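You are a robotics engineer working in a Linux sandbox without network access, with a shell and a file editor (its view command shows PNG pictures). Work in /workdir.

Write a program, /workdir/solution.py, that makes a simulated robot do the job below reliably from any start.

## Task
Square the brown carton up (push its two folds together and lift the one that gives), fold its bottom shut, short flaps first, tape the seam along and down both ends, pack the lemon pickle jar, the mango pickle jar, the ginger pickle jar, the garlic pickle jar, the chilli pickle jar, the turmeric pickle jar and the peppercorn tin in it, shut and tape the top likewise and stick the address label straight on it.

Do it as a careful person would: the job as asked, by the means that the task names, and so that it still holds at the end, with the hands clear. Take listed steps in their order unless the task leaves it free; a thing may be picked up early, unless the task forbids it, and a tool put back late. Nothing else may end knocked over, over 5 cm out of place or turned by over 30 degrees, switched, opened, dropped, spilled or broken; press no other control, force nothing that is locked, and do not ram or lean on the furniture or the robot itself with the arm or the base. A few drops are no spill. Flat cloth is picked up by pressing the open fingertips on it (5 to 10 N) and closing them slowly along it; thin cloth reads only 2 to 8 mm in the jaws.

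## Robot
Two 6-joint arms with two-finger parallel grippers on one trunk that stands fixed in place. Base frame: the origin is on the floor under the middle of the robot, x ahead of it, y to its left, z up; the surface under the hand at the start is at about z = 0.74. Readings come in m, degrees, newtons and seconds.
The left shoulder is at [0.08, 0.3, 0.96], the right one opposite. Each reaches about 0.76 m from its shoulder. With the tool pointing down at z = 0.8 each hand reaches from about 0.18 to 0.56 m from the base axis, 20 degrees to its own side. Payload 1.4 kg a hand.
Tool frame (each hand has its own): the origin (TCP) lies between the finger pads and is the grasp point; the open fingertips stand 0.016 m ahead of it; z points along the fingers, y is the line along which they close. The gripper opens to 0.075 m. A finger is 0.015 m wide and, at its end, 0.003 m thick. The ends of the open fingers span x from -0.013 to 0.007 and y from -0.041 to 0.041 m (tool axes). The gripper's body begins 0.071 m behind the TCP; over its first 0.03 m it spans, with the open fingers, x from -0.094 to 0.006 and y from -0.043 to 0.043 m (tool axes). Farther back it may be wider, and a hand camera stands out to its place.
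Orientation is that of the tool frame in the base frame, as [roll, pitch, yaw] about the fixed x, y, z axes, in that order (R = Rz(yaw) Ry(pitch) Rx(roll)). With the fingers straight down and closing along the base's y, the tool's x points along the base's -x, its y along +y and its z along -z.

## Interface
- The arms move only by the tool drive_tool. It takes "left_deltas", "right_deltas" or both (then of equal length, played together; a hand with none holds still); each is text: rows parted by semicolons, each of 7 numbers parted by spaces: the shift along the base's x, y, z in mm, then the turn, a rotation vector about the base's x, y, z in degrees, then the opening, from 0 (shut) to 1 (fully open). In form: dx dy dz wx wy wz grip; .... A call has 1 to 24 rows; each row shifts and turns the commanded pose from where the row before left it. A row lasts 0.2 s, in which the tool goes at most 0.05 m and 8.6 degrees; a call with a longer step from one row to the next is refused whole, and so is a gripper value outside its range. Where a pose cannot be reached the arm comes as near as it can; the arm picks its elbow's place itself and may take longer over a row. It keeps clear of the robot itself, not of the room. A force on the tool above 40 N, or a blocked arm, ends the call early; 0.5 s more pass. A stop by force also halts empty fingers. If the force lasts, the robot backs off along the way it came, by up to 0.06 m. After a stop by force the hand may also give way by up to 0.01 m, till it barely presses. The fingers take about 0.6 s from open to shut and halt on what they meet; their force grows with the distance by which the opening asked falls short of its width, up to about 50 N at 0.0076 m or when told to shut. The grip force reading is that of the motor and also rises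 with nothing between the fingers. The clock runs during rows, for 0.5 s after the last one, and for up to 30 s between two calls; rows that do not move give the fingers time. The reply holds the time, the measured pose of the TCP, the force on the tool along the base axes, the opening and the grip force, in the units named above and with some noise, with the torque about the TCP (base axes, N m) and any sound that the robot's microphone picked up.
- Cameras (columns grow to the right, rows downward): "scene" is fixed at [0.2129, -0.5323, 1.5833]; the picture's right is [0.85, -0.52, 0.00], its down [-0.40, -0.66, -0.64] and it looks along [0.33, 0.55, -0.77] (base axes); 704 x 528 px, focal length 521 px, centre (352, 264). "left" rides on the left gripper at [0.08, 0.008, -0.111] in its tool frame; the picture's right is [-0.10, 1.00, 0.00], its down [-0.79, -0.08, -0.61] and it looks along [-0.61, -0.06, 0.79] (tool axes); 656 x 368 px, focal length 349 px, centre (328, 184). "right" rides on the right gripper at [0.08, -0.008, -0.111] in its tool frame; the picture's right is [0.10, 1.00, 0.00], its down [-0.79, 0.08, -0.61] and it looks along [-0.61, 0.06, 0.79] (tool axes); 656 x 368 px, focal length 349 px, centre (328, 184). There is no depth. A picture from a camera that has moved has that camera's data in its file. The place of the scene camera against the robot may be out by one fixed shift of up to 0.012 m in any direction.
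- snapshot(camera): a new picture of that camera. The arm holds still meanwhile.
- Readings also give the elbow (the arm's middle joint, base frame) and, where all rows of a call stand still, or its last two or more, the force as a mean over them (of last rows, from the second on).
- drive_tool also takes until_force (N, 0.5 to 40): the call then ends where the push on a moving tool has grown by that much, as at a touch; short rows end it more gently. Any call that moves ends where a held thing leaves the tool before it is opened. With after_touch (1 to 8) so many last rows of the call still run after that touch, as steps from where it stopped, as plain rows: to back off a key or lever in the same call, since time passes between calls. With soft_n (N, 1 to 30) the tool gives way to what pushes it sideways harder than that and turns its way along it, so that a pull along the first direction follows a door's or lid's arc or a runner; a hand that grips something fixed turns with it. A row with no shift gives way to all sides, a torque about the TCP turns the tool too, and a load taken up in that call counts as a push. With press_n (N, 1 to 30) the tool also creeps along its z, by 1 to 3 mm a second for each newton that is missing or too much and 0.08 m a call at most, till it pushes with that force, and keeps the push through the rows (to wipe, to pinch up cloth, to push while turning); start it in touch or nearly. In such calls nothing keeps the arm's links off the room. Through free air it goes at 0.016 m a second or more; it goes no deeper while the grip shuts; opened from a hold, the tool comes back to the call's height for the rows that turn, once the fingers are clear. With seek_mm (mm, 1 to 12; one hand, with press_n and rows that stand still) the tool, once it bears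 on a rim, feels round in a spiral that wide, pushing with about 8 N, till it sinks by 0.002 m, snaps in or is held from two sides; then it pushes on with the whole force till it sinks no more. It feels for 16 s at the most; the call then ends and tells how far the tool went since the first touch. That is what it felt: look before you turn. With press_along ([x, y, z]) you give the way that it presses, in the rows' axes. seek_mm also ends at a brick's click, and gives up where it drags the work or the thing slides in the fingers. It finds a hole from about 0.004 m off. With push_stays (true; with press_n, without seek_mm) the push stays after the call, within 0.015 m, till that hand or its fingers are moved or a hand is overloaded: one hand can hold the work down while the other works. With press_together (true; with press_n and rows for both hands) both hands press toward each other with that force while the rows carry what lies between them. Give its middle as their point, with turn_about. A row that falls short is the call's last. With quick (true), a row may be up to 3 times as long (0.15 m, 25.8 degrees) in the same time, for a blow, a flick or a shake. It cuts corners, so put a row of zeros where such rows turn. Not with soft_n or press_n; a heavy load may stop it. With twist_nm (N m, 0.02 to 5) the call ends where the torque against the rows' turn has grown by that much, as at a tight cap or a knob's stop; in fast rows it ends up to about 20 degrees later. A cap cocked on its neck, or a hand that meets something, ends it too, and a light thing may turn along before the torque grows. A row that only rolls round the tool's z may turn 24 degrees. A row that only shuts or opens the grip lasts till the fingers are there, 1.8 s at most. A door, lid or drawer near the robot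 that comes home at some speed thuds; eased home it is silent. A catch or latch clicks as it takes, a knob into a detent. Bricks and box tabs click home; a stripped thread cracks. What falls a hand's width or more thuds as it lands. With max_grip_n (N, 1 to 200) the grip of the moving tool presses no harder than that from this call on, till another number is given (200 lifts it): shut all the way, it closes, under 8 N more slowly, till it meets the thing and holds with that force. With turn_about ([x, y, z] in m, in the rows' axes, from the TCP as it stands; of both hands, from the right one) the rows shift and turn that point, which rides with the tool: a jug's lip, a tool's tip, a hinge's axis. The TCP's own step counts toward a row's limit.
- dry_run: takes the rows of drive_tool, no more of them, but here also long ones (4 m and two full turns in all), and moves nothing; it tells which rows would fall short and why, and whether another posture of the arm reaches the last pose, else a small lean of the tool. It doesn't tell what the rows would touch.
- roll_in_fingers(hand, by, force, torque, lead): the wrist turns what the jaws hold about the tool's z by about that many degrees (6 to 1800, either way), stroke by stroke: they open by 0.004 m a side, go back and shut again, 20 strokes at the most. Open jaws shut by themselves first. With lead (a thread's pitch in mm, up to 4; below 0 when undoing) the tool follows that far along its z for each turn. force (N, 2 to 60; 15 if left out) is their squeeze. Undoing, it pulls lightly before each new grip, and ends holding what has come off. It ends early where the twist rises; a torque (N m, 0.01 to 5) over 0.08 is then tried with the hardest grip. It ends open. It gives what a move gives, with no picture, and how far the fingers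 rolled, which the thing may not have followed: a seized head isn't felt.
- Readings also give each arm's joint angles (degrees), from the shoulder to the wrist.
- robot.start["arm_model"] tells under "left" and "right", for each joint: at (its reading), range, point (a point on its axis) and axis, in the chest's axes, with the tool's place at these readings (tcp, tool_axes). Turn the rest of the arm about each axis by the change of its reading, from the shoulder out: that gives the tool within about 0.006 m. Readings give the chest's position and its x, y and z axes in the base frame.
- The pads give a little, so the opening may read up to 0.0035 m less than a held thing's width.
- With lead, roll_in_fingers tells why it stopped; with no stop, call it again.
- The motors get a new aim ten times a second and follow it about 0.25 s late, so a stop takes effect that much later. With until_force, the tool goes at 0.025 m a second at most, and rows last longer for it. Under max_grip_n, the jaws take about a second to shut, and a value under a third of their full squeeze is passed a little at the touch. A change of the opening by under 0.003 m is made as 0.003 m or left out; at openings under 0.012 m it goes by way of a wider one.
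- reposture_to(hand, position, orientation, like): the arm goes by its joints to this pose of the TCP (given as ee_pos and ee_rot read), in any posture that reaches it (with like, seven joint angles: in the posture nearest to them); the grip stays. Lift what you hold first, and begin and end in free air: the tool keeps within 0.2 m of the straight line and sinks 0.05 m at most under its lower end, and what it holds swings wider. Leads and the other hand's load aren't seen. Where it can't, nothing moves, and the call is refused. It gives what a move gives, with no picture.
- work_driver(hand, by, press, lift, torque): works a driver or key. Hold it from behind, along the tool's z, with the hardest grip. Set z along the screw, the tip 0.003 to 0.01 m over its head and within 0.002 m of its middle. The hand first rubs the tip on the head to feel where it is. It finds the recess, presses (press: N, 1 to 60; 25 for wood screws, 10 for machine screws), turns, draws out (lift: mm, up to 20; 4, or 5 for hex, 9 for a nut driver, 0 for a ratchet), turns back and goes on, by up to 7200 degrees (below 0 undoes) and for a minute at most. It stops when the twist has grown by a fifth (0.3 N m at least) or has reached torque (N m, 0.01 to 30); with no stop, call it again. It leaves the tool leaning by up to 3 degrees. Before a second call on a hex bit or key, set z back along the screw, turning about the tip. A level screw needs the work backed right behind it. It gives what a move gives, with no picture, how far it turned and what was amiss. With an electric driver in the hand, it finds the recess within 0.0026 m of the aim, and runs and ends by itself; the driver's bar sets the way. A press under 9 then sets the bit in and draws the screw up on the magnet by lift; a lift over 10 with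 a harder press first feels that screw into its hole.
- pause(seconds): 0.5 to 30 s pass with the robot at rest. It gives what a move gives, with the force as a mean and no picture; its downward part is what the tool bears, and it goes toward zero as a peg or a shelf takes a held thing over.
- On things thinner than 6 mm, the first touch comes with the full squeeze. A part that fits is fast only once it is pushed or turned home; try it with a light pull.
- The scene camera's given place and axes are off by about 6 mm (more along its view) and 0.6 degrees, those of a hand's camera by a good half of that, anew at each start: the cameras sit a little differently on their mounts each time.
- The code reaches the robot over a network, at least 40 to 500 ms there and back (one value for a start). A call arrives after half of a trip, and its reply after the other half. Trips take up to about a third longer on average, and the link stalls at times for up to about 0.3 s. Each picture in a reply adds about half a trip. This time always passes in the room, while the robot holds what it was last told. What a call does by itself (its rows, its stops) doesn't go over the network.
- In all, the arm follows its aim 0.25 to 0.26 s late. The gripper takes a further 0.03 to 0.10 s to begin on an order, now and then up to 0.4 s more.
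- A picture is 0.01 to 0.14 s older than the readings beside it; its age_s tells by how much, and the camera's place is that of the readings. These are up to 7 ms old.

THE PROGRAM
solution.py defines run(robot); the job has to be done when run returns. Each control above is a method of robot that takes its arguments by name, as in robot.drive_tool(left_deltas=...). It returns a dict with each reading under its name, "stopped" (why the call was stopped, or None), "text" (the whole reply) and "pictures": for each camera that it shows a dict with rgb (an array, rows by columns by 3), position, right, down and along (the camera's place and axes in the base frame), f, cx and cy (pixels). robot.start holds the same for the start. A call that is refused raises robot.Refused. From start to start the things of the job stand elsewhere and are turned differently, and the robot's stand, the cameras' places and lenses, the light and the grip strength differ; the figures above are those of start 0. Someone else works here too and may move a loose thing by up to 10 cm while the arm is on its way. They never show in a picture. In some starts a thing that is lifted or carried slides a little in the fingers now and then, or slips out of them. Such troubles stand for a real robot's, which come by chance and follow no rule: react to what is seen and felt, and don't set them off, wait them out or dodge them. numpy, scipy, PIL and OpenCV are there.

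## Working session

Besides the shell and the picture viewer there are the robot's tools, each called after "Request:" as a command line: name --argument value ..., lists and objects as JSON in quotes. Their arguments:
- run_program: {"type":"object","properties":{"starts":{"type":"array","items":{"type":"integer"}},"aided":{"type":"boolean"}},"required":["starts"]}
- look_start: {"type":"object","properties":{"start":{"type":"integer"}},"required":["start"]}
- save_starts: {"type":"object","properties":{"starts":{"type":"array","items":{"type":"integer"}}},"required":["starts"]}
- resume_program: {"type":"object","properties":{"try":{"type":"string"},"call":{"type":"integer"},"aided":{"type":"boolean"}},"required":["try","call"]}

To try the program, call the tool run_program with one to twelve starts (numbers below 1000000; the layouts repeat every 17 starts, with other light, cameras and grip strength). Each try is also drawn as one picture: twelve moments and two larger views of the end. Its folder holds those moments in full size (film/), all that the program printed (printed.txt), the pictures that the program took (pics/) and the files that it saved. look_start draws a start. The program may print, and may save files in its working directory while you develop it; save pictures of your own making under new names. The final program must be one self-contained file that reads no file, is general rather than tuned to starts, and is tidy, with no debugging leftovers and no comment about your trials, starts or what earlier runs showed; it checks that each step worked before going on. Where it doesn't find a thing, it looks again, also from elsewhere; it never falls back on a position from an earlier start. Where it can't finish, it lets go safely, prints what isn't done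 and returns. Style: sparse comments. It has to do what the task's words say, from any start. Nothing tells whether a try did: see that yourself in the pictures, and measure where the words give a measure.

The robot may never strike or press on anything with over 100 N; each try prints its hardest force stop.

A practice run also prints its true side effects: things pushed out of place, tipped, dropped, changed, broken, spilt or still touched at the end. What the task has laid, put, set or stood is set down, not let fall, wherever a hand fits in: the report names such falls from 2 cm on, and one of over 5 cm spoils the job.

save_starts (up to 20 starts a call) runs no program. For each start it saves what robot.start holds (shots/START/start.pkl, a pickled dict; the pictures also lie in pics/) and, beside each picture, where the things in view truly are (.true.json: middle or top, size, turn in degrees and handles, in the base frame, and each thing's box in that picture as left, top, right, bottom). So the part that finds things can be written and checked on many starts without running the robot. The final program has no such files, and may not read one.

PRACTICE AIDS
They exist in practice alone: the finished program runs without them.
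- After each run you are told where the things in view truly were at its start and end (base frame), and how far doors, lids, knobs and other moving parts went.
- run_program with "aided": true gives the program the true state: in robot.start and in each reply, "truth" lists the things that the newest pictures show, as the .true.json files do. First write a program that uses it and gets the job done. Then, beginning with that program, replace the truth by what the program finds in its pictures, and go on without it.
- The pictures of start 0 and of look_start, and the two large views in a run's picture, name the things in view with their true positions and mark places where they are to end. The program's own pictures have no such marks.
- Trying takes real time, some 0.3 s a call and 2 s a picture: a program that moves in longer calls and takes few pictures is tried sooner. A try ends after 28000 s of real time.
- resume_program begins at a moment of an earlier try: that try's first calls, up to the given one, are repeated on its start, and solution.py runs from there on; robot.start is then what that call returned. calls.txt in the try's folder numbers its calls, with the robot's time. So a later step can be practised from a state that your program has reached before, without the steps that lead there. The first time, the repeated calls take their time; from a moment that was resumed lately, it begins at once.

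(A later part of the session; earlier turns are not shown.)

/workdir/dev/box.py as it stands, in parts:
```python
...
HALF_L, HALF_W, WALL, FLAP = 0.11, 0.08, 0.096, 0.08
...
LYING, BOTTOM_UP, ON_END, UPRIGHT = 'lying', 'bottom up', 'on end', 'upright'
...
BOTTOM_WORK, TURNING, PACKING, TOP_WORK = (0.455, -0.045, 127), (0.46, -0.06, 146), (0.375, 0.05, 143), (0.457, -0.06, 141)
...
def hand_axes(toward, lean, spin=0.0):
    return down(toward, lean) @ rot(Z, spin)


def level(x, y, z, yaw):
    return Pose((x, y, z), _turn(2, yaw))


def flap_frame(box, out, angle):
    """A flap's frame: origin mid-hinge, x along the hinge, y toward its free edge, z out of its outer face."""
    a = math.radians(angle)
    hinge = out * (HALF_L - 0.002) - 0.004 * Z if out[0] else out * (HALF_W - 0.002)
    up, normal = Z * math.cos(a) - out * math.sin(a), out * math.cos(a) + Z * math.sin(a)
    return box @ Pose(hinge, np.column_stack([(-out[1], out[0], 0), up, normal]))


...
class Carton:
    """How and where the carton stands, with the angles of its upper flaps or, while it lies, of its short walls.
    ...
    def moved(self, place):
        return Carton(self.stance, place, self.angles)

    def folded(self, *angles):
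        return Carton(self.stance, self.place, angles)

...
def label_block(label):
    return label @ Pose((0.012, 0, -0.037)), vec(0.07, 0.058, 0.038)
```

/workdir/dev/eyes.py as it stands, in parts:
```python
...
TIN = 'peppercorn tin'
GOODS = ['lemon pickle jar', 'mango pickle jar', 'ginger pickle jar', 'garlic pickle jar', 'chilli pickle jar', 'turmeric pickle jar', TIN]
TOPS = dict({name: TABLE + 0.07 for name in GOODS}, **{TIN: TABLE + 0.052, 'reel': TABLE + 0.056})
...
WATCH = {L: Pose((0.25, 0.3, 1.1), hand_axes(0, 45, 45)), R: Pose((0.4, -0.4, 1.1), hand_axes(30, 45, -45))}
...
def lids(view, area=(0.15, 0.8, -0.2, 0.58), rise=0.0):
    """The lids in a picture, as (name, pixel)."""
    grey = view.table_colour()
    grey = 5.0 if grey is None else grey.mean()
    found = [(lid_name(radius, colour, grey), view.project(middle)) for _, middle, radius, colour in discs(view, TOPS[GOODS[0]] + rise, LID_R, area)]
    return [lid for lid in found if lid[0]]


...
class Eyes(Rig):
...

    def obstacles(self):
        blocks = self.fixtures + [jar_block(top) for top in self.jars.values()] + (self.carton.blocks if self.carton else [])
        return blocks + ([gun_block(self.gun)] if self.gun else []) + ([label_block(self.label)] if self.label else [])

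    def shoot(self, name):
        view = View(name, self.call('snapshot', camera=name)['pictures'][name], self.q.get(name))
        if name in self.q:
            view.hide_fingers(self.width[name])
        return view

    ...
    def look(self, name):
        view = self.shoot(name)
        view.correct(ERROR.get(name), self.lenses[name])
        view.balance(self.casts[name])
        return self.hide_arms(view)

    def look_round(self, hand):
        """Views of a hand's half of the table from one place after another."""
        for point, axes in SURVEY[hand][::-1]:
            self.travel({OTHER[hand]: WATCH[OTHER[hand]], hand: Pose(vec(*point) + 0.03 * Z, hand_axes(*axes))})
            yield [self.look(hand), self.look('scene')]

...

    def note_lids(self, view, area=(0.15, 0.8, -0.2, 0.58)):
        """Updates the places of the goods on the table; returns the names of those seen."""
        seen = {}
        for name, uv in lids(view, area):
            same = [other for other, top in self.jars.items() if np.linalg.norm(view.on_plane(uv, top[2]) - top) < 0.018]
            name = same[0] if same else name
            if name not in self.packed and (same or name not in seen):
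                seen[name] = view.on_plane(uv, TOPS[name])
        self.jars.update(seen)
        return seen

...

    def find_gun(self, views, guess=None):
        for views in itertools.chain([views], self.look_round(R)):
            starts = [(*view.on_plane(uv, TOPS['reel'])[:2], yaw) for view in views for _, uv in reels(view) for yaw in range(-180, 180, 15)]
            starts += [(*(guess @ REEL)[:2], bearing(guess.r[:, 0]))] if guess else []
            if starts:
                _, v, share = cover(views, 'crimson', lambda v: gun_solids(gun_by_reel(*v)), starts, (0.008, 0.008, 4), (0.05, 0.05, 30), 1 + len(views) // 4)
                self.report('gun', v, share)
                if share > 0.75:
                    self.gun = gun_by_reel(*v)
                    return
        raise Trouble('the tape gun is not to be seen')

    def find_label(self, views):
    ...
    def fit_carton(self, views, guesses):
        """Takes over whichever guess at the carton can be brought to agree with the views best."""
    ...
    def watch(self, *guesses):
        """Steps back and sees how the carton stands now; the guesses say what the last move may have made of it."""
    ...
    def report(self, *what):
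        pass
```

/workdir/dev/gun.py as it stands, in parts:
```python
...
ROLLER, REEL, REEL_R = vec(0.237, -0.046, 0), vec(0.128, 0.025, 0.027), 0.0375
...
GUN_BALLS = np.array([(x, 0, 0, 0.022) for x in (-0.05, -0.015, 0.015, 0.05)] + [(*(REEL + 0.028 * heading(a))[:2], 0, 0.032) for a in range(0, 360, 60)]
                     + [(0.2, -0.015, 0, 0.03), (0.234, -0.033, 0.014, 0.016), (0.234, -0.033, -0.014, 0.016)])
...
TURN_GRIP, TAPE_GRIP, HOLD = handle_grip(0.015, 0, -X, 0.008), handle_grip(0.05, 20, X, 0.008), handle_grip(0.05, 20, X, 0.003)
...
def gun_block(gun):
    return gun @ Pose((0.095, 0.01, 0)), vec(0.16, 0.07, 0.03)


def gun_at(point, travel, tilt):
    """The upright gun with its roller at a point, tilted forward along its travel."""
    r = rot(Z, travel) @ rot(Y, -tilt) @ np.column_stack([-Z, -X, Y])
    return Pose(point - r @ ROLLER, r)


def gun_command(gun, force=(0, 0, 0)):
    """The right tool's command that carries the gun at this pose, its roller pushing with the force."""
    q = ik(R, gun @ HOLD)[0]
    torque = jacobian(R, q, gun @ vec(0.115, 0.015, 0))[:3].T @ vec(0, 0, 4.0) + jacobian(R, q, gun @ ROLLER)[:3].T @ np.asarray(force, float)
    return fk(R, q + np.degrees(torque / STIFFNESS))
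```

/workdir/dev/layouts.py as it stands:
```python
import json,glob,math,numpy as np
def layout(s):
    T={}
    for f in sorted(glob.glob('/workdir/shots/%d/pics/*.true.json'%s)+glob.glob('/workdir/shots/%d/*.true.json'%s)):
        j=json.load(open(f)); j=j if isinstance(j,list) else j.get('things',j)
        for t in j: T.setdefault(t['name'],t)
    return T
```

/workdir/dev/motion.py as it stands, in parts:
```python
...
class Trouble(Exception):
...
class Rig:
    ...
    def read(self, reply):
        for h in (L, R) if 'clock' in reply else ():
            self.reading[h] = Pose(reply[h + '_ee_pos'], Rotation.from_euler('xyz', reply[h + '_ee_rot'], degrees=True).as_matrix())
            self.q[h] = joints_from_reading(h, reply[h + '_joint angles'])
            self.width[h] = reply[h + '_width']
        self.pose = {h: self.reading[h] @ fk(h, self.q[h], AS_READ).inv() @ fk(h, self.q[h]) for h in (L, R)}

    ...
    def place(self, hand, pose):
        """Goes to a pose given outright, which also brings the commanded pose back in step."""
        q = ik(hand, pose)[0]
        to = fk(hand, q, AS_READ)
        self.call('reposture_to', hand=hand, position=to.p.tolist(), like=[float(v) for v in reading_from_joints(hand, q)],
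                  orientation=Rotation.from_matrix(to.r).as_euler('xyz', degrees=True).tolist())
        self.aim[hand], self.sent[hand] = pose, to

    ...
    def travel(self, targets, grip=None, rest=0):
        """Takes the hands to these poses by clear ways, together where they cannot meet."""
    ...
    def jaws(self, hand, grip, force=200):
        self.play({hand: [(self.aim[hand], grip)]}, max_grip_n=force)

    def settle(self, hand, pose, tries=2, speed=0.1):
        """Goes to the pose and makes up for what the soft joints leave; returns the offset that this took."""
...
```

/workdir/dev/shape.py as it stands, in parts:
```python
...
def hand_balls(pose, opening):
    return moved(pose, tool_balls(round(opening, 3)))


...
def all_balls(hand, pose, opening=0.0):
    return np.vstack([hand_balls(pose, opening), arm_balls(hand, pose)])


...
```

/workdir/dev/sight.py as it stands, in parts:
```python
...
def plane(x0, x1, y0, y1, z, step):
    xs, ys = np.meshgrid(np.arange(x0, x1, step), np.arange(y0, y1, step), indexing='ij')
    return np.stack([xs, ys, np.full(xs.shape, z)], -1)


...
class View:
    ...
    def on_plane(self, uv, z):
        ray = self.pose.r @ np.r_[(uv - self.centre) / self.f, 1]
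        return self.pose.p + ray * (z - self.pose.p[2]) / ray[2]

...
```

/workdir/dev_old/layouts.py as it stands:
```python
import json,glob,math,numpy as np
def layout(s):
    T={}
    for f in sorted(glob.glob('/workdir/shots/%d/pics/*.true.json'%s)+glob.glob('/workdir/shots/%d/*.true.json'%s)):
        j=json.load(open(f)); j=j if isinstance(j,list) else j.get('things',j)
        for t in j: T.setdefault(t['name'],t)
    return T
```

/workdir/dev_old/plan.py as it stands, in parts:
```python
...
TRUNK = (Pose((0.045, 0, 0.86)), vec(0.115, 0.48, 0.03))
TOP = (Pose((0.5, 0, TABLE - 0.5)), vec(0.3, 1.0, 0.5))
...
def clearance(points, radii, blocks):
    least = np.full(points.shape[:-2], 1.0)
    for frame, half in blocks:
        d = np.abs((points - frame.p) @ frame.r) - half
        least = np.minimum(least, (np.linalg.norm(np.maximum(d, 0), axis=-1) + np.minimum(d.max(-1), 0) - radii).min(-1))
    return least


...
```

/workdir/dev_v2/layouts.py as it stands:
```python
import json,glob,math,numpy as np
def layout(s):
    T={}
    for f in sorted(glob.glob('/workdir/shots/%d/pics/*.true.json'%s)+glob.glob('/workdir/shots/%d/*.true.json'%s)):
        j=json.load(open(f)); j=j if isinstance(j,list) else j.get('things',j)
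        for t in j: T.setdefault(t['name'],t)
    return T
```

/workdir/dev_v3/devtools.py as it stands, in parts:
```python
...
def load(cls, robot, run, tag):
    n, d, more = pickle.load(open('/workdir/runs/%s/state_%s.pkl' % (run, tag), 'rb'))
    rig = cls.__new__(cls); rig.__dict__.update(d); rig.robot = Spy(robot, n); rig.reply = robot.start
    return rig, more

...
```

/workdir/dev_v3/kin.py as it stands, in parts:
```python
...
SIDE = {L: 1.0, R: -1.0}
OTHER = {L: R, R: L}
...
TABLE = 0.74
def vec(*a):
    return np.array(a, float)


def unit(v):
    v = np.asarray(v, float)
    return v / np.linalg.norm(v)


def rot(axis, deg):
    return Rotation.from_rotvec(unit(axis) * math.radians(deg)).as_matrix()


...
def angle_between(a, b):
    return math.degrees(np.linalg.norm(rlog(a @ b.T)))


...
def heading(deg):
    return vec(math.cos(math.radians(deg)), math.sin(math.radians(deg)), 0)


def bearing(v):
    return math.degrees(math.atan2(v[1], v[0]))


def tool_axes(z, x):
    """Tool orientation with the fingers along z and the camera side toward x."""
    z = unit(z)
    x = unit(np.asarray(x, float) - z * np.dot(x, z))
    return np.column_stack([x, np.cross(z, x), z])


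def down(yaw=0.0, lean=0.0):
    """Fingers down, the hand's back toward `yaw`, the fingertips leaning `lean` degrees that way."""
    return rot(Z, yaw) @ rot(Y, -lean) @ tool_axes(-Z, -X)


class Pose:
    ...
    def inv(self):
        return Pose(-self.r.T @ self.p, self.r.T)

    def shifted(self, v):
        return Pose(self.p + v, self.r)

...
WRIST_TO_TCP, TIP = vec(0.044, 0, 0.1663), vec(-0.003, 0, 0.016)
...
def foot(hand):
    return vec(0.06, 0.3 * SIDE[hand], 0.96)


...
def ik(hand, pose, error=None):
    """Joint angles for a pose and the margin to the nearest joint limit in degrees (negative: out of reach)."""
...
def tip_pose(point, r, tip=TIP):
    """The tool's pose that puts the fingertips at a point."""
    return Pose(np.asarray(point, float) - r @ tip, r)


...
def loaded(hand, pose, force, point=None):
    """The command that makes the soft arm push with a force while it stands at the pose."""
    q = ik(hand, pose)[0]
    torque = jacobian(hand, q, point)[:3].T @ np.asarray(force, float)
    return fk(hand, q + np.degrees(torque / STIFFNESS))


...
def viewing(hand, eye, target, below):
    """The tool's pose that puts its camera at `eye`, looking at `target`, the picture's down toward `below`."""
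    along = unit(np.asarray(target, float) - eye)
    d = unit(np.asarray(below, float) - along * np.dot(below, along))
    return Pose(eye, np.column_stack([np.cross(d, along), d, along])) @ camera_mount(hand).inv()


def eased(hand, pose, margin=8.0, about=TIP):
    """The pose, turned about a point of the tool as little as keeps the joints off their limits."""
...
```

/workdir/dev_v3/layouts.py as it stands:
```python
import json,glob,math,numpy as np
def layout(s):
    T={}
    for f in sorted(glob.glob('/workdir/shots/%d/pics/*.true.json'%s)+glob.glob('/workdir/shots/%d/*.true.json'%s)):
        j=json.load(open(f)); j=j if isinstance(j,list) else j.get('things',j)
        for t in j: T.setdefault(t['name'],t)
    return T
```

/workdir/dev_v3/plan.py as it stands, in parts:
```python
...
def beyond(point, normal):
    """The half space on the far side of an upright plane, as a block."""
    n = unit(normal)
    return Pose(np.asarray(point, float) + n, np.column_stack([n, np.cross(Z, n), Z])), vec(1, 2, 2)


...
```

```bash
cd /workdir/dev; rm -f plan.py; cat > jars.py <<'E'
from box import *

# Places in the carton (along, across), the lean of the hand, and the side to which its camera points.
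SLOTS = [(-0.077, 0, 35, X), (0.077, 0, 0, X), (-0.039, 0.047, 0, Y), (-0.039, -0.047, 0, -Y),
         (0.039, 0.047, 0, Y), (0.039, -0.047, 0, -Y), (0.002, 0, 0, X)]
FLOOR = TABLE + 0.009
LEANS = (0, 14, 26, 36, 46, 54)


def jar_block(top):
    return Pose(top * vec(1, 1, 0.5) + Z * TABLE / 2), vec(0.022, 0.022, (top[2] - TABLE) / 2)


def jar_gap(balls, tops):
    """The least distance of balls from standing jars, each given by the middle of its lid."""
    if not len(tops):
        return 1.0
    d = balls[:, None, :3] - np.asarray(tops)
    return (np.hypot(np.maximum(np.hypot(d[..., 0], d[..., 1]) - 0.025, 0), np.maximum(d[..., 2], 0)) - balls[:, 3:]).min()


def jar_grip(hand, top, lean, deep, others, blocks):
    """The best way down to a standing jar at this lean: its merit (1 is roomy) and the poses to look from, pause at and grip in."""
    best = -1.0, None
    for yaw in range(-105, 106, 15) if lean == 0 else range(-45, 46, 15):
        toward = bearing(top - foot(hand)) + yaw
        pose = Pose(top - Z * (deep + 0.00022 * lean), down(toward, lean))
        path = [Pose(pose.p + (0.035 + 0.0005 * lean) * Z - (0.01 + 0.001 * lean) * pose.r[:, 2], down(toward, 0.7 * lean)),
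                pose.shifted(0.035 * Z - 0.01 * pose.r[:, 2]), pose]
        merit = min(min(ik(hand, p)[1] for p in path[1:]) / 10, 1) - 0.0005 * abs(yaw)
        if merit > max(best[0], 0.2):
            balls = np.vstack([all_balls(hand, p, 0.072) for p in path[1:]])
            room = min(jar_gap(balls, others), clearance(balls[:, :3], balls[:, 3], blocks + [TOP, TRUNK]))
            best = max(best, (min(merit, room / 0.016), path), key=lambda way: way[0])
    return best
E
python - <<'E'
s=open('eyes.py').read()
a=s.index('    def obstacles(self)'); b=s.index('    def shoot(')
s=s[:a]+'''    def furniture(self):
        blocks = self.fixtures + (self.carton.blocks if self.carton else [])
        return blocks + ([gun_block(self.gun)] if self.gun else []) + ([label_block(self.label)] if self.label else [])

    def obstacles(self):
        return self.furniture() + [jar_block(top) for top in self.jars.values()]

'''+s[b:]
a=s.index('    def note_lids(self'); b=s.index('    def find_gun(')
s=s[:a]+'''    def note_lids(self, view, lost=None):
        """Returns the goods that a view shows on the table, and takes note of any that has been moved."""
        seen, strays = {}, {}
        for name, uv in lids(view)[::-1]:
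            same = [other for other, top in self.jars.items() if other != lost and np.linalg.norm(view.on_plane(uv, top[2]) - top) < 0.018]
            if same:
                seen[same[0]] = view.on_plane(uv, TOPS[same[0]])
            elif name not in self.packed:
                strays[name] = view.on_plane(uv, TOPS[name])
        for name, top in strays.items():
            if name not in seen and (name == lost or np.linalg.norm(top - self.jars.get(name, top)) < 0.125):
                self.jars[name] = seen[name] = top
        return seen

    def find_jar(self, name):
        for views in self.look_round(L):
            if any(name in self.note_lids(view, name) for view in views):
                return
        raise Trouble('the %s is not to be seen' % name)

'''+s[b:]
s=s.replace("other != lost and ","")
open('eyes.py','w').write(s)
E
cat > job.py <<'E'
from eyes import *


class Goods(Eyes):
    """Moving the jars and the tin."""

    def way_to(self, hand, name, lean, top=None, avoid=(), deep=0.004):
        others = [other for key, other in self.jars.items() if key != name] + list(avoid)
        return jar_grip(hand, self.jars[name] if top is None else top, lean, -0.005 if name == TIN and not lean else deep, others, self.furniture())

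    def take(self, hand, name, lean):
        """Lifts one of the goods and returns the tool's height over its foot, or None if it has to be tried anew."""
        top, path = self.jars[name], self.way_to(hand, name, lean)[1]
        self.travel({hand: path[0]}, grip={hand: 1}, rest=1)
        seen = self.note_lids(self.look(hand))
        self.report('lid', name, seen.get(name), top, lean)
        if name not in seen and name not in self.note_lids(self.look('scene')):
            self.find_jar(name)
            return None
        shift = seen.get(name, self.jars[name]) - top
        if np.linalg.norm(shift) > 0.018 or self.way_to(hand, name, lean)[0] < 0.3:
            return None
        bias = shift + self.settle(hand, path[1].shifted(shift), 1)
        self.go({hand: path[2].shifted(bias)}, speed=0.08)
        self.jaws(hand, 0, 30)
        height = self.pose[hand].p[2] - TABLE
        self.undo = lambda: self.put(hand, name, path, top, height)
        self.go({hand: path[1].shifted(bias)}, speed=0.08, rest=1)
        if self.width[hand] < 0.035:
            self.undo = None
            self.jaws(hand, 1)
            return None
        del self.jars[name]
        self.held[hand] = moved(Pose(r=path[2].r.T), np.array([[0, 0, -0.015, 0.027], [0, 0, 0.025 - height, 0.03]]))
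        self.go({hand: eased(hand, path[0].shifted(0.045 * Z))})
        return height

    def put(self, hand, name, path, top, height):
        low = Pose(top * vec(1, 1, 0) + (TABLE + height) * Z, path[2].r)
        self.travel({hand: path[0].shifted(0.045 * Z)})
        self.go({hand: path[1]})
        bias = self.settle(hand, low.shifted(0.015 * Z), 1)
        self.go({hand: low.shifted(bias - 0.003 * Z)}, speed=0.05, rest=1)
        self.jaws(hand, 1)
        self.jars[name], self.undo, self.held = top, None, {}
        self.go({hand: [path[1], path[0]]}, speed=0.15)

    def free_places(self, hand, name, avoid):
        """Where a hand may set one of the goods down, the handiest for the left hand first."""
        spots = plane(0.315, 0.63, -0.1, 0.445, TOPS[name], 0.02).reshape(-1, 3)
        others = np.array([top for key, top in self.jars.items() if key != name] + list(avoid) + [self.jars[name]])
        room = np.linalg.norm((spots[:, None] - others)[..., :2], axis=2).min(1)
        blocks = self.furniture() + (self.reserved if hand == L else [])
        clear = clearance(spots[:, None] * vec(1, 1, 0) + (TABLE + 0.01) * Z, np.zeros(1), blocks) > 0.04
        reach = np.linalg.norm((spots - foot(L))[:, :2], axis=1)
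        cost = 3 * np.maximum(reach - 0.46, 0) + np.maximum(0.085 - room, 0) + 0.2 * np.abs(spots[:, 1] - 0.4) - 0.2 * reach
        good = clear & (room > 0.066) & (reach < 0.62)
        return spots[good][np.argsort(cost[good])]

    def relocate(self, name, then=None, avoid=(), hands=(L, R)):
        """Moves one of the goods to a free place, where it can `then` be taken at that lean; False if there is no way."""
        for hand, lean in itertools.product(hands, LEANS):
            if self.way_to(hand, name, lean)[0] > 0.45:
                for top in self.free_places(hand, name, avoid)[:60]:
                    merit, path = self.way_to(hand, name, lean, top)
                    if merit > 0.55 and (then is None or self.way_to(L, name, then, top)[0] > 0.6):
                        self.travel({OTHER[hand]: WATCH[OTHER[hand]]})
                        height = self.take(hand, name, lean)
                        if height:
                            self.put(hand, name, path, top, height)
                        return True
        return False

    def make_way(self, name):
        """Moves the neighbour that most hinders the left hand on its way to one of the goods."""
        top = self.jars[name]
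        lane = [top + d * unit((foot(L) - top) * vec(1, 1, 0)) for d in (0.03, 0.07, 0.11, 0.15)]
        for other in sorted(set(self.jars) - {name}, key=lambda other: np.linalg.norm(self.jars[other] - lane[1])):
            if self.relocate(other, avoid=lane, hands=[L]):
                return
        raise Trouble('there is no room to take the %s' % name)

    def tidy(self, *zones):
        """Moves the goods out of these blocks, and from where the carton is to be worked on."""
        self.reserved = [beyond(0.11 * Y, -Y), (level(*PACKING[:2], TABLE, PACKING[2]), vec(0.13, 0.1, 1)), *zones]
        for _ in range(20):
            names = [name for name, top in self.jars.items() if clearance(top[None], np.zeros(1), self.reserved) < 0.033]
            if not names:
                return
            names.sort(key=lambda name: -np.linalg.norm(self.jars[name] - foot(L)))
            if not any(self.relocate(name, hands=[hand]) for hand in (L, R) for name in names):
                self.make_way(names[-1])
        raise Trouble('the goods stay in the way')

    def fetch(self, name, lean):
        if name not in self.jars:
            self.find_jar(name)
        for _ in range(10):
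            if self.way_to(L, name, lean)[0] > 0.45:
                height = self.take(L, name, lean)
                if height:
                    return height
            elif not self.relocate(name, lean):
                self.make_way(name)
        raise Trouble('the %s cannot be taken' % name)

    def stow(self, name, x, y, lean, camera):
        """Sets one of the goods into the carton, passing the flaps nearer to its middle."""
        height, box = self.fetch(name, lean), self.carton.frame

        def over(x, y, z):
            return Pose((box @ vec(x, y, 0)) * vec(1, 1, 0) + (z + height) * Z, down(bearing(box.r @ -camera), lean))

        inward = 0.85 * x, 0.7 * y
        self.travel({L: over(*inward, 0.94)})
        self.go({L: over(*inward, 0.85)}, speed=0.12)
        bias = self.settle(L, over(x, y, 0.832))
        self.go({L: over(x, y, max(FLOOR, 0.814 - height - 0.0003 * lean)).shifted(bias)}, speed=0.06, rest=1)
        self.report('stow', name, self.pose[L].p[2] - height, x, y)
        if self.width[L] < 0.035 or self.pose[L].p[2] - height > FLOOR + 0.022:
            self.go({L: [over(x, y, 0.832), over(*inward, 0.85), over(*inward, 0.94)]}, speed=0.12)
            raise Trouble('the %s does not reach the floor of the carton' % name)
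        self.jaws(L, (self.width[L] + 0.011) / 0.075)
        self.undo, self.held = None, {}
        self.packed.append(name)
        self.go({L: [over(x, y, 0.79).shifted(bias), over(*inward, 0.83), over(*inward, 0.89)]}, speed=0.12)


class Folding(Goods):
    """Squaring, turning and folding the carton."""

    def square(self):
        pad = vec(-0.003, -0.0375, 0.016)

        def hands(angle, force=0.0, off=0.0, lift=0.0, sink=0.0):
            """The left fingertips stop one fold; a pad of the right hand takes the other fold round its arc."""
            base, a = self.carton.frame, math.radians(angle)
            turn, late = base.r @ rot(Z, -90), np.clip((angle - 80) / 20, 0, 1)
            stop = base @ vec(HALF_L + 0.002 + 0.65 * off, 0, lift + level_of[L])
            fold = base @ vec(0.004 - HALF_L - off - 2 * HALF_W * math.cos(a), 0, 2 * HALF_W * math.sin(a) + lift - sink + level_of[R])
            left = eased(L, tip_pose(stop, turn @ rot(X, -35 - 0.08 * min(angle, 80)) @ down()))
            right = eased(R, tip_pose(fold, turn @ rot(Y, -25 * late) @ rot(X, 25 - 20 * late) @ down(), pad), 8, pad)
            push = force * unit(stop - fold)
            return {L: loaded(L, left, -push * vec(1, 1, 0) - 3 * Z * (force > 0)), R: loaded(R, right, push)}

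        def arc(start, end, force, sides=(L, R), sink=0.0):
            poses = [hands(angle, force, sink=sink) for angle in np.linspace(start, end, 2 + int(abs(end - start) / 5))[1:]]
            self.go({h: [pose[h] for pose in poses] for h in sides}, speed=0.08 if force else 0.12, rest=2)

        level_of = {L: 0.0, R: 0.0}
        for _ in range(4):
            before, angle = self.carton, self.carton.angles[0]
            self.tidy((before.frame, vec(0.225, 0.13, 1)), (before.frame @ Pose((0.2, -0.035, 0)), vec(0.05, 0.04, 1)))
            self.travel(hands(angle, off=0.026, lift=0.1), grip={L: 0, R: 1}, rest=1)
            if not self.fit_carton([self.look(name) for name in (L, R, 'scene')], [before]):
                self.watch()
            elif self.carton.near(before.place, 0.015, 5):
                break
        self.go(hands(angle, off=0.026, lift=-0.006), speed=0.1, rest=2)
        level_of = {L: self.tip(L)[2] - TABLE, R: (self.pose[R] @ pad)[2] - TABLE if angle < 6 else 0.0}
        self.report('level', level_of)
        start = angle if angle >= 6 else 0
        arc(start, start, 3)
        for end, force in ((0, 12), (10, 12), (10, 18), (30, 12), (45, 8), (60, 5), (80, 4)):
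            if end >= start:
                arc(start, end, force)
                start = end
                self.report('arc', end)
        arc(start, 100, 0, [R], 0.006)
        self.go({L: [self.aim[L].shifted(self.carton.frame.r @ v) for v in (vec(0.03, 0, 0.12), vec(0.12, 0.03, 0.22))]})
        arc(100, 145, 0, [R], 0.005)
        self.report('arc', 145)
        arc(145, 100, 0, [R], -0.005)
        self.go({R: self.aim[R].shifted(self.carton.frame.r @ vec(-0.1, 0, 0.04))})
        self.carton = self.carton.folded(85)
        self.watch(self.carton, self.carton.folded(45))
        if not 72 < self.carton.angles[0] < 108:
            raise Trouble('the carton does not stay square')

    def stand_up(self):
        """The left hand takes the upper near flap and stands the tube on its far end."""
        if self.carton.stance == LYING:
            goal, angle = Carton(BOTTOM_UP, BOTTOM_WORK), math.radians(self.carton.angles[0])
            tube = self.carton.frame @ level(-2 * HALF_W * math.cos(angle), 0, HALF_W * (2 * math.sin(angle) - 1), -90)
            path = max((tipping(tube, goal.frame, skew) for skew in (48, 40, 56, 64, 72)), key=lambda path: min(ease_of(L, path), 1))
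            self.travel({L: path[0]}, grip={L: 0.9})
            self.go({L: path[1]}, speed=0.1, rest=1)
            self.go({L: path[2]}, grip={L: 0}, speed=0.03, rest=2)
            self.report('flap', self.width[L])
            if self.width[L] < 0.0015:
                raise Trouble('the flap is not in the jaws')
            self.guesses.append(goal)
            self.go({L: path[3:-2]}, speed=0.12, turn=25, rest=1)
            self.go({L: path[-2:]}, speed=0.08, turn=25, rest=1)
            self.jaws(L, 0.4)
            self.go({L: [path[-1].shifted(-0.06 * path[-1].r[:, 2]), path[-1].shifted(0.05 * Z - 0.08 * path[-1].r[:, 2])]}, speed=0.12)
            self.carton = goal
            self.watch()
        if self.carton.stance != BOTTOM_UP:
            raise Trouble('the carton has not come to stand')
        self.shift(BOTTOM_WORK)

    def shift(self, place):
        """The left hand slides the open carton by its near short flap, unless it stands well enough."""
        hold = tip_pose(vec(HALF_L - 0.002, 0, FLAP - 0.04), tool_axes(-Z, Y))
        for _ in range(3):
            if self.carton.near(np.array(place), 0.016, 7):
                return
            box, goal = self.carton.frame, self.carton.moved(place)
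            edge = flap_frame(box, X, self.carton.angles[0]) @ vec(0, FLAP, 0)
            self.travel({L: Pose(edge + 0.036 * Z, (box @ hold).r)}, grip={L: 0.8})
            self.go({L: [Pose(edge - 0.005 * Z, (box @ hold).r), (box @ hold).shifted(0.006 * Z)]}, speed=0.1)
            self.jaws(L, 0)
            self.guesses.append(goal)
            self.settle(L, (goal.frame @ hold).shifted((self.pose[L].p - (box @ hold).p) * Z), speed=0.08)
            self.go({L: self.pose[L].shifted(0.005 * Z)}, grip={L: 0.5}, rest=1)
            self.go({L: self.aim[L].shifted(0.06 * Z)})
            self.carton = goal
            self.watch()
        raise Trouble('the carton does not come to its place')

    def on_flap(self, hand, flap, angle, reach=0.066, off=0.004, force=0.0, tip=TIP):
        """The command that sets a fingertip on a flap, given as its wall's normal, a place along it and the tool's axes."""
        out, along, axes = flap
        frame = flap_frame(self.carton.frame, out, angle)
        pose = eased(hand, tip_pose(frame @ vec(along, reach, off), axes, tip), 12, tip)
        return loaded(hand, pose, -force * unit(frame.r[:, 2] + 0.5 * Z * abs(out[1])))

    def fold_short(self):
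        """Bends both short flaps far into the empty carton, so that they stay about level."""
        def at(h, angle, reach, off=0.005):
            axes = down(self.carton.place[2] + 90 + 90 * SIDE[h], np.interp(angle, (60, 110, 163), (30, 26, 13)))
            return self.on_flap(h, (X * SIDE[h], 0, axes), angle, reach, off, np.clip(0.04 * angle, 0, 6))

        start = dict(zip((L, R), np.minimum(self.carton.angles, 0)))
        self.travel({h: at(h, start[h], 0.1, 0.025) for h in (L, R)}, grip={L: 0, R: 0})
        steps = ((15, 0.066), (40, 0.066), (65, 0.066), (90, 0.06), (110, 0.06), (135, 0.054), (163, 0.05))
        self.go({h: [at(h, start[h], 0.066, 0.022)] + [at(h, *step) for step in steps] for h in (L, R)}, speed=0.1, rest=4)
        self.go({h: [at(h, *step) for step in steps[-2:1:-1]] + [at(h, 50, 0.11)] for h in (L, R)}, speed=0.15)
        self.carton = self.carton.folded(90, 90, *self.carton.angles[2:])
        self.watch(self.carton)
        if min(self.carton.angles[:2]) < 65:
            raise Trouble('a short flap stands up again')

    def push_over(self, flaps, end=61.0, reach=0.066):
        """Each hand's fingertip turns its long flap, never far ahead of where the flaps have got to."""
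        box = self.carton.frame

        def felt(h):
            _, y, z = flap_frame(box, flaps[h][0], 0).inv() @ self.tip(h)
            r = math.hypot(y, z)
            return math.degrees(math.atan2(-z, y) + math.asin(min(1.0, 0.004 / r))), r

        start = {h: self.carton.angles[2 if flaps[h][0][1] > 0 else 3] for h in flaps}
        self.travel({h: self.on_flap(h, flaps[h], start[h], 0.07, 0.025) for h in flaps}, grip={h: 0 for h in flaps}, rest=1)
        now, push = {h: felt(h)[0] for h in flaps}, {h: 0.0 for h in flaps}
        bias = {h: (self.aim[h].p - self.pose[h].p) * Z for h in flaps}
        for _ in range(18):
            aim, targets, wanted = min(end, min(now.values()) + 16), {}, {}
            for h, (out, along, axes) in flaps.items():
                turn = max(0.0, aim - now[h])
                wanted[h] = reach - min(0.015, 0.0005 * (now[h] - min(now.values())))
                point = flap_frame(box, out, now[h] + turn / 4) @ vec(along, wanted[h], 0.004 - wanted[h] * math.radians(0.75 * turn))
                need = max(0.0, np.interp(now[h] + turn, (0, 12, 90), (0, 9, 8)) + push[h])
                way = -flap_frame(box, out, now[h] + turn / 3).r[:, 2]
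                targets[h] = loaded(h, eased(h, tip_pose(point, axes), 14), need * way).shifted(bias[h])
            self.go(targets, speed=0.1)
            for h in flaps:
                now[h], r = felt(h)
                push[h] = float(np.clip(push[h] + 0.1 * (aim - now[h]), -4, 5))
                bias[h] = bias[h] + 0.7 * np.clip(wanted[h] - r, -0.01, 0.01) * flap_frame(box, flaps[h][0], now[h]).r[:, 1]
            if aim >= end and min(now.values()) > end - 7:
                return
        raise Trouble('a long flap does not give')

    def crease(self, hand, flap, force):
        self.go({hand: [self.on_flap(hand, flap, 72, 0.06, force=9), self.on_flap(hand, flap, 90, 0.056, force=force)]}, speed=0.06, rest=4)

    def release(self, flaps):
        """Lets the long flaps come up as far as they will; they then still keep the short ones down."""
        self.go({h: [self.on_flap(h, flap, 58, 0.062, force=1), self.on_flap(h, flap, 40, off=0.01), self.on_flap(h, flap, 10, 0.09, 0.01)]
                 for h, flap in flaps.items()}, speed=0.1)
        self.carton = self.carton.folded(85, 85, 48, 48)
        self.watch(self.carton)
        if min(self.carton.angles[2:]) < 32 or min(self.carton.angles[:2]) < 25:
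            raise Trouble('the flaps do not stay folded')

    def fold_long(self):
        seam = self.carton.place[2]
        flaps = {L: (-Y, 0.02, hand_axes(seam + 150, 55)), R: (Y, -0.02, down(seam - 78, 48))}
        self.push_over(flaps)
        for h in (R, L):
            self.crease(h, flaps[h], 11)
            self.go({h: self.on_flap(h, flaps[h], 58, 0.062, force=3)}, speed=0.08)
        self.release(flaps)

    def fold_top(self):
        """The goods keep the short flaps from being creased, so the right jaws hold both down till a long flap lies on them."""
        self.shift(TOP_WORK)
        seam, pad = self.carton.place[2], vec(-0.003, -0.0385, 0.016)
        near, far = (X, -0.012, down(seam + 180, 62)), (-X, -0.04, down(seam - 90, 12))
        first, second = np.minimum(self.carton.angles[:2], 5)
        self.travel({L: self.on_flap(L, near, first, 0.06, 0.03), R: self.on_flap(R, far, second, 0.11, 0.03, tip=pad)}, grip={L: 0, R: 1})
        self.go({L: self.on_flap(L, near, first, 0.06, 0.01), R: self.on_flap(R, far, second, 0.062, 0.02, tip=pad)}, speed=0.1)
        bias = np.zeros(3)
        for a, b in ((20, 12), (45, 30), (75, 50), (101, 70), (101, 78), (101, 80)):
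            self.go({L: self.on_flap(L, near, a, 0.06 - 0.0001 * a, force=4), R: self.on_flap(R, far, b, 0.069, force=4, tip=pad).shifted(bias)}, speed=0.08)
            bias += 0.6 * (self.on_flap(R, far, b, 0.069, tip=pad).p - self.pose[R].p) * vec(1, 1, 0)
        self.go({R: [self.on_flap(R, far, 93, 0.069, force=4, tip=pad).shifted(0.7 * bias),
                     self.on_flap(R, far, 100, 0.069, force=10, tip=pad).shifted(0.5 * bias)]}, speed=0.08, rest=1)
        self.go({L: [self.on_flap(L, near, 80, 0.05, 0.01), self.on_flap(L, near, 60, 0.04, 0.04)]}, speed=0.1)
        self.report('pressed')
        self.carton = self.carton.folded(90, 90, *self.carton.angles[2:])
        self.guesses.append(self.carton)
        flaps = {L: (-Y, 0.045, hand_axes(seam + 135, 60, -20)), R: (Y, 0.03, down(seam - 78, 48))}
        self.push_over({L: flaps[L]})
        self.crease(L, flaps[L], 14)
        self.go({R: self.pose[R].shifted(0.1 * Z - 0.02 * self.pose[R].r[:, 2])}, speed=0.12)
        self.carton = self.carton.folded(*self.carton.angles[:3], 90)
        self.push_over({R: flaps[R]})
        self.crease(R, flaps[R], 11)
        self.release(flaps)

    def stand_on_end(self):
        """A finger pad of each hand pinches the long walls at one upper corner and lifts it till the carton stands on its other end."""
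        box, goal = self.carton.frame, self.carton.moved(TURNING).frame
        axes, pads = {L: (112, 60, 270), R: (-84, 60, 90)}, {L: vec(-0.003, -0.0375, 0.016), R: vec(-0.003, 0.0375, 0.016)}
        bias = {h: 0.008 * Z for h in axes}

        def hands(t, x, z, off=0.0, push=12.0):
            at, poses = box.toward(goal, t), {}
            for h, (toward, lean, spin) in axes.items():
                point = at @ vec(x, -SIDE[h] * (HALF_W + off), z)
                pose = eased(h, tip_pose(point, hand_axes(bearing(at.r[:, 0]) + toward, lean, spin), pads[h]), 8, pads[h])
                poses[h] = loaded(h, pose, SIDE[h] * push * at.r[:, 1], point).shifted(bias[h])
            return poses

        self.travel(hands(0, 0.072, -0.034, 0.03, 0), grip={L: 1, R: 1})
        for h in axes:
            miss = box @ vec(0.072, 0, -0.034) - self.pose[h] @ pads[h]
            bias[h] = bias[h] + 0.7 * box.r @ (box.r.T @ miss * vec(1, 0, 1))
        self.go(hands(0, 0.072, -0.034, push=0), speed=0.08)
        self.go(hands(0, 0.072, -0.034), speed=0.08)
        self.guesses.append(Carton(ON_END, TURNING))
        for step in ((0.2, 0.07, -0.005), (0.6, 0.04, 0.035), (1, 0, 0.072), (1, -0.015, 0.04), (1, -0.022, 0.005)):
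            self.go(hands(*step), speed=0.08)
        self.go(hands(1, -0.022, 0.008, 0.03, 0), speed=0.08)
        rim = sum(self.pose[h] @ pads[h] for h in axes) / 2 + (WALL - 0.034) * goal.r[:, 0]
        self.carton = Carton(ON_END, (*rim[:2], TURNING[2]))
        self.go({h: self.aim[h].shifted(-0.03 * self.aim[h].r[:, 2]) for h in axes})
        self.watch(self.carton)

    def set_upright(self):
        """The right hand takes the near long flap of the carton that stands on its end, and turns the opening up."""
        rim, goal = self.carton.frame, Carton(UPRIGHT, TURNING)

        def hold(skew, along):
            return tip_pose(vec(along, HALF_W - 0.002, FLAP - 0.022), tool_axes(rot(Y, -skew) @ -Z, -X))

        def turned(t, lift):
            r = rot(Z, self.carton.place[2] * (1 - t) + 108 * t) @ rot(Y, 90 * (1 - t))
            middle = (rim @ (-Z * WALL / 2)) * (1 - t) + vec(0.45, -0.03, 0) * t
            return Pose((middle - r @ Z * WALL / 2) * vec(1, 1, 0) + Z * (TABLE + HALF_L * math.cos(t * math.pi / 2) + lift), r) @ Pose(WALL * Z)

        grip = hold(35, -0.035)
        self.travel({R: (rim @ grip).shifted(0.05 * rim.r[:, 2] + 0.012 * Z)}, grip={R: 0.9})
        self.go({R: (rim @ grip).shifted(0.008 * Z)}, speed=0.08)
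        self.jaws(R, 0)
        self.report('flap', self.width[R])
        if self.width[R] < 0.0015:
            raise Trouble('the flap is not in the jaws')
        self.guesses += [goal, goal.moved((0.45, -0.03, 108))]
        self.go({R: [turned(t, 0.014) @ grip for t in np.linspace(0, 1, 7)] + [turned(1, 0.003) @ grip]}, speed=0.1, turn=25)
        self.jaws(R, 0.3)
        self.go({R: turned(1, 0.006) @ hold(0, -0.02)})
        self.jaws(R, 0)
        self.go({R: goal.frame.shifted(0.004 * Z) @ hold(0, -0.02)}, speed=0.08, turn=25, rest=1)
        self.jaws(R, 0.5)
        self.go({R: self.aim[R].shifted(0.05 * Z)})
        self.carton = goal
        self.watch()

    def turn_over(self):
        if self.carton.stance == BOTTOM_UP:
            self.stand_on_end()
        if self.carton.stance == ON_END:
            self.set_upright()
        if self.carton.stance != UPRIGHT:
            raise Trouble('the carton has not turned over')

    def pack(self):
        self.tidy()
        self.shift(PACKING)
        for name, slot in zip(GOODS, SLOTS):
            if name not in self.packed:
                self.stow(name, *slot)
                self.watch()


def tipping(tube, goal, skew):
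    """The left tool's poses that come up to the lying tube (x along its axis) and stand it on its far end."""
    hinge = vec(-WALL / 2, 0.03, HALF_W - 0.002)
    flat = Pose(hinge - 0.058 * X, tool_axes(heading(-skew), heading(90 - skew)))
    bent, grip = flat.turned(rot(Y, 22), hinge), flat.turned(rot(Y, 22))
    path = [tube @ grip.shifted(vec(-0.05, -0.05, 0.005)), tube @ grip]
    for t in np.linspace(0, 1, 10):
        a = math.radians(90 * t)
        height = TABLE + (FLAP + WALL / 2) * math.sin(a) + HALF_W * math.cos(a) + (0.012 if t else 0)
        yaw = bearing(tube.r[:, 0]) * (1 - t) + (bearing(goal.r[:, 0]) - 90) * t
        carton = Pose(tube.toward(goal, t).p * vec(1, 1, 0) + height * Z, rot(Z, yaw) @ rot(Y, 90 * t))
        path.append(carton @ bent)
    return path + [carton.shifted(-0.014 * Z) @ pose for pose in (bent, flat)]


def ease_of(hand, poses, blocks=()):
    """How well a hand gets through these poses: 1 or more is with room to spare, 0 just not."""
    balls = np.vstack([all_balls(hand, pose, 0.04)[:-7] for pose in poses]) if False else np.vstack([hand_balls(pose, 0.04) for pose in poses])
    return min(min(ik(hand, pose)[1] for pose in poses) / 8, clearance(balls[:, :3], balls[:, 3], [TRUNK, *blocks]) / 0.02)


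class Job(Folding):
    """Taping and labelling, and getting out of trouble."""

    undo = gun_home = None

    def take_gun(self, grip):
        for _ in range(3):
            before = self.gun
            self.travel({R: (before @ grip).shifted(0.075 * Z)}, grip={R: 1}, rest=1)
            self.find_gun([self.look(R), self.look('scene')], before)
            if np.linalg.norm(self.gun.p - before.p) < 0.02 and angle_between(self.gun.r, before.r) < 10:
                bias = self.settle(R, (self.gun @ grip).shifted(0.04 * Z), 1) * vec(1, 1, 0)
                self.go({R: (self.gun @ grip).shifted(bias)}, speed=0.1, rest=2)
                self.jaws(R, 0)
                self.report('handle', self.width[R])
                if not 0.017 < self.width[R] < 0.027:
                    raise Trouble('the handle of the tape gun is not in the jaws')
                return
        raise Trouble('the tape gun does not stay in its place')

    def lay_gun(self, gun, grip):
        self.undo = None
        self.go({R: (gun @ grip).shifted(0.03 * Z)}, speed=0.12)
        self.go({R: (gun @ grip).shifted(0.005 * Z)}, speed=0.05, rest=2)
        self.jaws(R, 0.7)
        self.gun, self.held = gun, {}
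        self.go({R: (gun @ grip).shifted(0.08 * Z)})

    def move_gun(self, goal):
        for _ in range(3):
            self.take_gun(TURN_GRIP)
            self.gun_home = self.gun_home or self.gun
            self.go({R: (self.gun @ TURN_GRIP).shifted(0.03 * Z)}, speed=0.12)
            self.lay_gun(goal, TURN_GRIP)
            self.find_gun([self.look(R), self.look('scene')], goal)
            if np.linalg.norm(self.gun.p - goal.p) < 0.025 and angle_between(self.gun.r, goal.r) < 12:
                return
        raise Trouble('the tape gun does not come to lie right')

    def ready_gun(self):
        """Turns the gun on the table till the wrist can take it the way it is held for taping."""
        if ik(R, self.gun @ TAPE_GRIP)[1] < 6:
            x, y, z = (self.gun_home or self.gun).p + vec(0.03, -0.06, 0)
            self.move_gun(level(x, y, z, bearing(vec(x, y, z) - foot(R)) + 80))

    def return_gun(self):
        self.move_gun(self.gun_home)

    def hold_seam(self):
        """The left hand's open fingertips press both long flaps down near their near end."""
        hold = tip_pose(self.carton.frame @ vec(0.075, 0, 0.002), down(self.carton.place[2] + 180, 30))
        self.travel({L: hold.shifted(0.08 * Z)}, grip={L: 1})
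        hold = hold.shifted((self.aim[L].p - self.pose[L].p) * vec(1, 1, 0))
        self.go({L: [hold.shifted(0.035 * Z), loaded(L, hold.shifted(0.015 * Z), -8 * Z), loaded(L, hold, -18 * Z)]}, speed=0.05, rest=2)
        self.go({L: self.aim[L]}, grip={L: 0.6}, rest=2)
        self.report('hold', self.tip(L))
        if self.tip(L)[2] > self.carton.frame.p[2] + 0.018:
            raise Trouble('the long flaps do not go down')

    def roll_tape(self):
        """Rolls up the far end wall, along the seam and down the near one, finding each edge by how the roller gives."""
        box, seam, bias = self.carton.frame, self.carton.place[2], np.zeros(3)

        def roll(x, z, tilt, push=(0, 0, 0), free=(0, 0.4, 0), speed=0.05):
            self.go({R: gun_command(gun_at(box @ (vec(x, 0, z) + bias), seam, tilt), box.r @ vec(*push))}, speed=speed, turn=25)
            at = box.inv() @ (self.pose[R] @ HOLD.inv() @ ROLLER)
            bias[:] = np.clip(bias + free * (vec(x, 0, z) - at), -0.02, 0.02)
            self.report('roll', x, z, at)
            return at

        at = roll(-0.17, -0.04, 3, speed=0.1)
        for x in np.arange(-0.16, -0.08, 0.01):
            last, at = at, roll(x, -0.05, 3, free=(0, 0.4, 0.4))
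            if x - at[0] > 0.012 and at[0] - last[0] < 0.004:
                break
        wall = roll(at[0], -0.035, 3, (5, 0, 0), (0, 0.4, 0.3))[0]
        for z in np.arange(-0.015, 0.04, 0.008):
            at = roll(wall, z, 3, (4 if z < 0 else 3, 0, 0), (0, 0.4, 0.3))
            if at[0] > wall + 0.016:
                break
        else:
            at = roll(wall + 0.03, 0.03, 3)
        bias[2] = 0
        top = roll(max(at[0], wall + 0.028), 0.01, 0, (0, 0, -4))[2] - 0.004
        roll(-0.05, top, -10, (0, 0, -5))
        self.report('view')
        side = tip_pose(box @ vec(0.06, -0.058, 0.004), hand_axes(seam + 120, 64))
        self.go({L: self.pose[L].shifted(0.03 * Z)}, speed=0.15)
        self.go({L: side.shifted(0.03 * Z)}, grip={L: 0})
        self.go({L: loaded(L, side, -18 * Z)}, speed=0.08)
        for x, tilt in ((-0.01, -22), (0.03, -34), (0.065, -44), (0.09, -52)):
            at = roll(x, top, tilt, (0, 0, -5))
        top = at[2]
        for x in max(at[0], 0.085) + np.arange(0.008, 0.085, 0.008):
            at = roll(x, top, -55, (2, 0, -5))
            if at[2] < top - 0.008:
                break
        for k in range(5):
            at = roll(at[0] + 0.004 * k + 0.002, top - 0.028, -57, (0, 0, -1))
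            if at[2] < top - 0.02:
                break
        wall = roll(at[0] - 0.012, top - 0.026, -58, (-5, 0, 0))[0]
        roll(wall, top - 0.026, -58, (-6, 0, 0))
        roll(wall, top - 0.068, -58, (-6, 0, -2))
        roll(wall, top - 0.068, -34, (-5, 0, 0))
        roll(wall + 0.028, top - 0.063, -35)
        self.go({L: self.pose[L].shifted(vec(0, 0.08, 0.05))})
        roll(wall + 0.028, 0.06, -25, speed=0.1)
        roll(0, 0.08, -25, speed=0.15)

    def tape(self):
        self.ready_gun()
        self.take_gun(TAPE_GRIP)
        rest, self.gun, self.held[R] = self.gun, None, moved(HOLD.inv(), GUN_BALLS)
        above = (rest @ TAPE_GRIP).shifted(0.16 * Z)

        def put_back():
            self.travel({R: above})
            self.lay_gun(rest, TAPE_GRIP)

        self.undo = put_back
        self.go({R: above}, speed=0.1)
        self.travel({R: gun_command(gun_at(self.carton.frame @ vec(-0.18, 0, -0.01), self.carton.place[2], 3))}, rest=1)
        self.report('gun up')
        self.hold_seam()
        self.heard = ''
        self.roll_tape()
        self.carton = self.carton.folded(90, 90, 90, 90)
        self.guesses.append(self.carton)
        put_back()
        self.watch()
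        if 'snap' not in self.heard or min(self.carton.angles[2:]) < 75:
            raise Trouble('the tape does not hold the seam')

    def stick_label(self):
        def axes(toward, dip):
            return hand_axes(toward, 90 - dip, -90)

        box, seam = self.carton.frame, self.carton.place[2]
        self.travel({R: viewing(R, self.label.p + vec(-0.22, -0.04, 0.26), self.label.p, -X)}, grip={R: 0}, rest=1)
        self.find_label([self.look(R), self.look('scene')])
        way = self.label.r[:, 0]
        grip = tip_pose(self.label @ (-0.039 * X), axes(bearing(way), 28))
        self.travel({R: grip.shifted(-0.05 * way + 0.02 * Z)}, grip={R: 0.5})
        grip = grip.shifted(self.settle(R, grip.shifted(-0.04 * way)))
        self.go({R: grip}, speed=0.05, rest=1)
        self.jaws(R, 0)
        self.go({R: grip.shifted(-0.13 * way + 0.045 * Z)}, speed=0.05)
        self.go({R: self.aim[R].shifted(0.06 * Z)})
        self.report('label up')
        self.held[R] = np.array([[0, y, z, 0.04] for y in (-0.01, 0.01) for z in (0.04, 0.09)])

        def over(x, z):
            return tip_pose(box @ vec(x, 0.034, z), axes(seam + 180, 20))

        self.travel({R: over(0.05, 0.09)})
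        bias = self.settle(R, over(0.038, 0.075))
        self.go({R: [over(x, z).shifted(bias) for x, z in ((0.038, 0.055), (0.046, 0.04), (0.052, 0.025), (0.056, 0.008))]}, speed=0.04)
        self.go({R: over(0.056, 0.014).shifted(bias)}, grip={R: 0.2}, speed=0.03, rest=3)
        self.held = {}
        self.go({R: [over(0.125, 0.014).shifted(bias), over(0.125, 0.08)]}, speed=0.05)
        self.report('label down')

    def smooth_label(self):
        box, seam = self.carton.frame, self.carton.place[2]
        for y in (0.034, 0.012, 0.056):
            stroke = [eased(R, tip_pose(box @ vec(x, y, 0.001), down(seam - 90, 30))) for x in (-0.045, 0, 0.048)]
            self.travel({R: stroke[0].shifted(0.03 * Z)}, grip={R: 0})
            self.go({R: [stroke[0]] + [loaded(R, pose, -6 * Z) for pose in stroke] + [stroke[-1].shifted(0.03 * Z)]}, speed=0.06)
        self.watch()

    def recover(self):
        """Sets down what is held, lets go and draws both hands clear."""
        held = [h for h in (L, R) if self.undo and self.width[h] > 0.015 and not self.grip[h]]
        for h in (L, R):
            self.go({h: self.pose[h]}, grip={} if h in held else {h: max(0.4, min(1, self.width[h] / 0.075 + 0.15))})
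        self.go({h: self.aim[h].shifted(max(0.0, min(0.08, 1.05 - self.aim[h].p[2])) * Z - 0.03 * self.aim[h].r[:, 2]) for h in (L, R)}, speed=0.1)
        for h in (L, R):
            self.place(h, self.aim[h])
        if held:
            self.undo()
        self.undo, self.held = None, {}
        if self.guesses:
            self.watch()

    def attempt(self, step):
        for _ in range(3):
            try:
                step(self)
                return True
            except (Trouble, self.robot.Refused) as trouble:
                print('Trouble:', trouble)
            try:
                self.recover()
            except (Trouble, self.robot.Refused) as trouble:
                print('Trouble:', trouble)
        return False


STEPS = [('look the table over', Job.survey), ('square the carton up', Job.square), ('stand it bottom up', Job.stand_up),
         ('lay the tape gun ready', Job.ready_gun), ('fold the short bottom flaps', Job.fold_short), ('fold the long bottom flaps', Job.fold_long),
         ('tape the bottom', Job.tape), ('turn the carton over', Job.turn_over), ('pack the goods', Job.pack), ('fold the top', Job.fold_top),
         ('tape the top', Job.tape), ('put the tape gun back', Job.return_gun), ('stick the label on', Job.stick_label),
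         ('smooth the label down', Job.smooth_label)]
E
python - <<'E'
from job import *
import numpy as np
for h,(t,l,s) in {L: (112, 60, 270), R: (-84, 60, 90)}.items(): print(h,-0.0375*np.sign(hand_axes(130+t,l,s)[2,1]))
rR=down(141-90,12); print(-np.sign((rot(Z,141).T@rR)[0,1]))
d=20;inc=28;z=heading(d)*math.cos(math.radians(inc))-Z*math.sin(math.radians(inc));a=tool_axes(z,-heading(d+90))
print([np.abs(a-hand_axes(d,90-inc,s)).max().round(3) for s in (90,-90)])
print(flap_frame(Pose(),X,0).r[:,0],flap_frame(Pose(),-X,0).r[:,0])
E
```

```text
left 0.0375
right -0.0375
-1.0
[np.float64(1.879), np.float64(0.0)]
[0. 1. 0.] [ 0. -1.  0.]
```

```bash
cd /workdir/dev; sed -i 's/{L: vec(-0.003, -0.0375, 0.016), R: vec(-0.003, 0.0375, 0.016)}/{L: vec(-0.003, 0.0375, 0.016), R: vec(-0.003, -0.0375, 0.016)}/; s/    balls = np.vstack(\[all_balls(hand, pose, 0.04)\[:-7\] for pose in poses\]) if False else /    balls = /' job.py; cd ..; python - <<'E'
import sys,glob,pickle,re; sys.path.insert(0,'tmp'); sys.path.insert(0,'dev')
G={}
for d in sorted(glob.glob('runs/*')):
    s=int(d.split('start')[1])%17
    if s in G: continue
    try: f=open(d+'/log.pkl','rb')
    except: continue
    while True:
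        try: n,name,a,r=pickle.load(f)
        except EOFError: break
        for t in r.get('truth',[]):
            if t['name']=='red tape gun' and s not in G: G[s]=t['handles'][0][:2]
print(G)
E
ls runs/079_start18 shots/3 shots/3/*; python - <<'E'
import sys; sys.path.insert(0,'/workdir/dev')
from layouts import *
for s in range(17):
    T=layout(s); print(s,[(n,T[n]['centre'],T[n]['size']) for n in ('lemon coaster','slatted press cage') if n in T])
E
```

```text
{6: [0.34, -0.387], 0: [0.34, -0.387], 1: [0.29, -0.437], 5: [0.34, -0.387], 11: [0.34, -0.437], 14: [0.34, -0.387], 16: [0.39, -0.387]}
shots/3/start.pkl

runs/079_start18:
calls.txt
film
film.png
log.pkl
pics
printed.txt
solution.py

shots/3:
pics
start.pkl

shots/3/pics:
000_left.json
000_left.png
000_left.true.json
000_right.json
000_right.png
000_right.true.json
000_scene.json
000_scene.png
000_scene.true.json
0 []
1 []
2 []
3 []
4 []
5 []
6 []
7 []
8 []
9 []
10 []
11 [('lemon coaster', [0.435, -0.635, 0.743], [0.075, 0.075, 0.006]), ('slatted press cage', [0.345, -0.7, 0.768], [0.057, 0.057, 0.056])]
12 []
13 []
14 []
15 []
16 []
```

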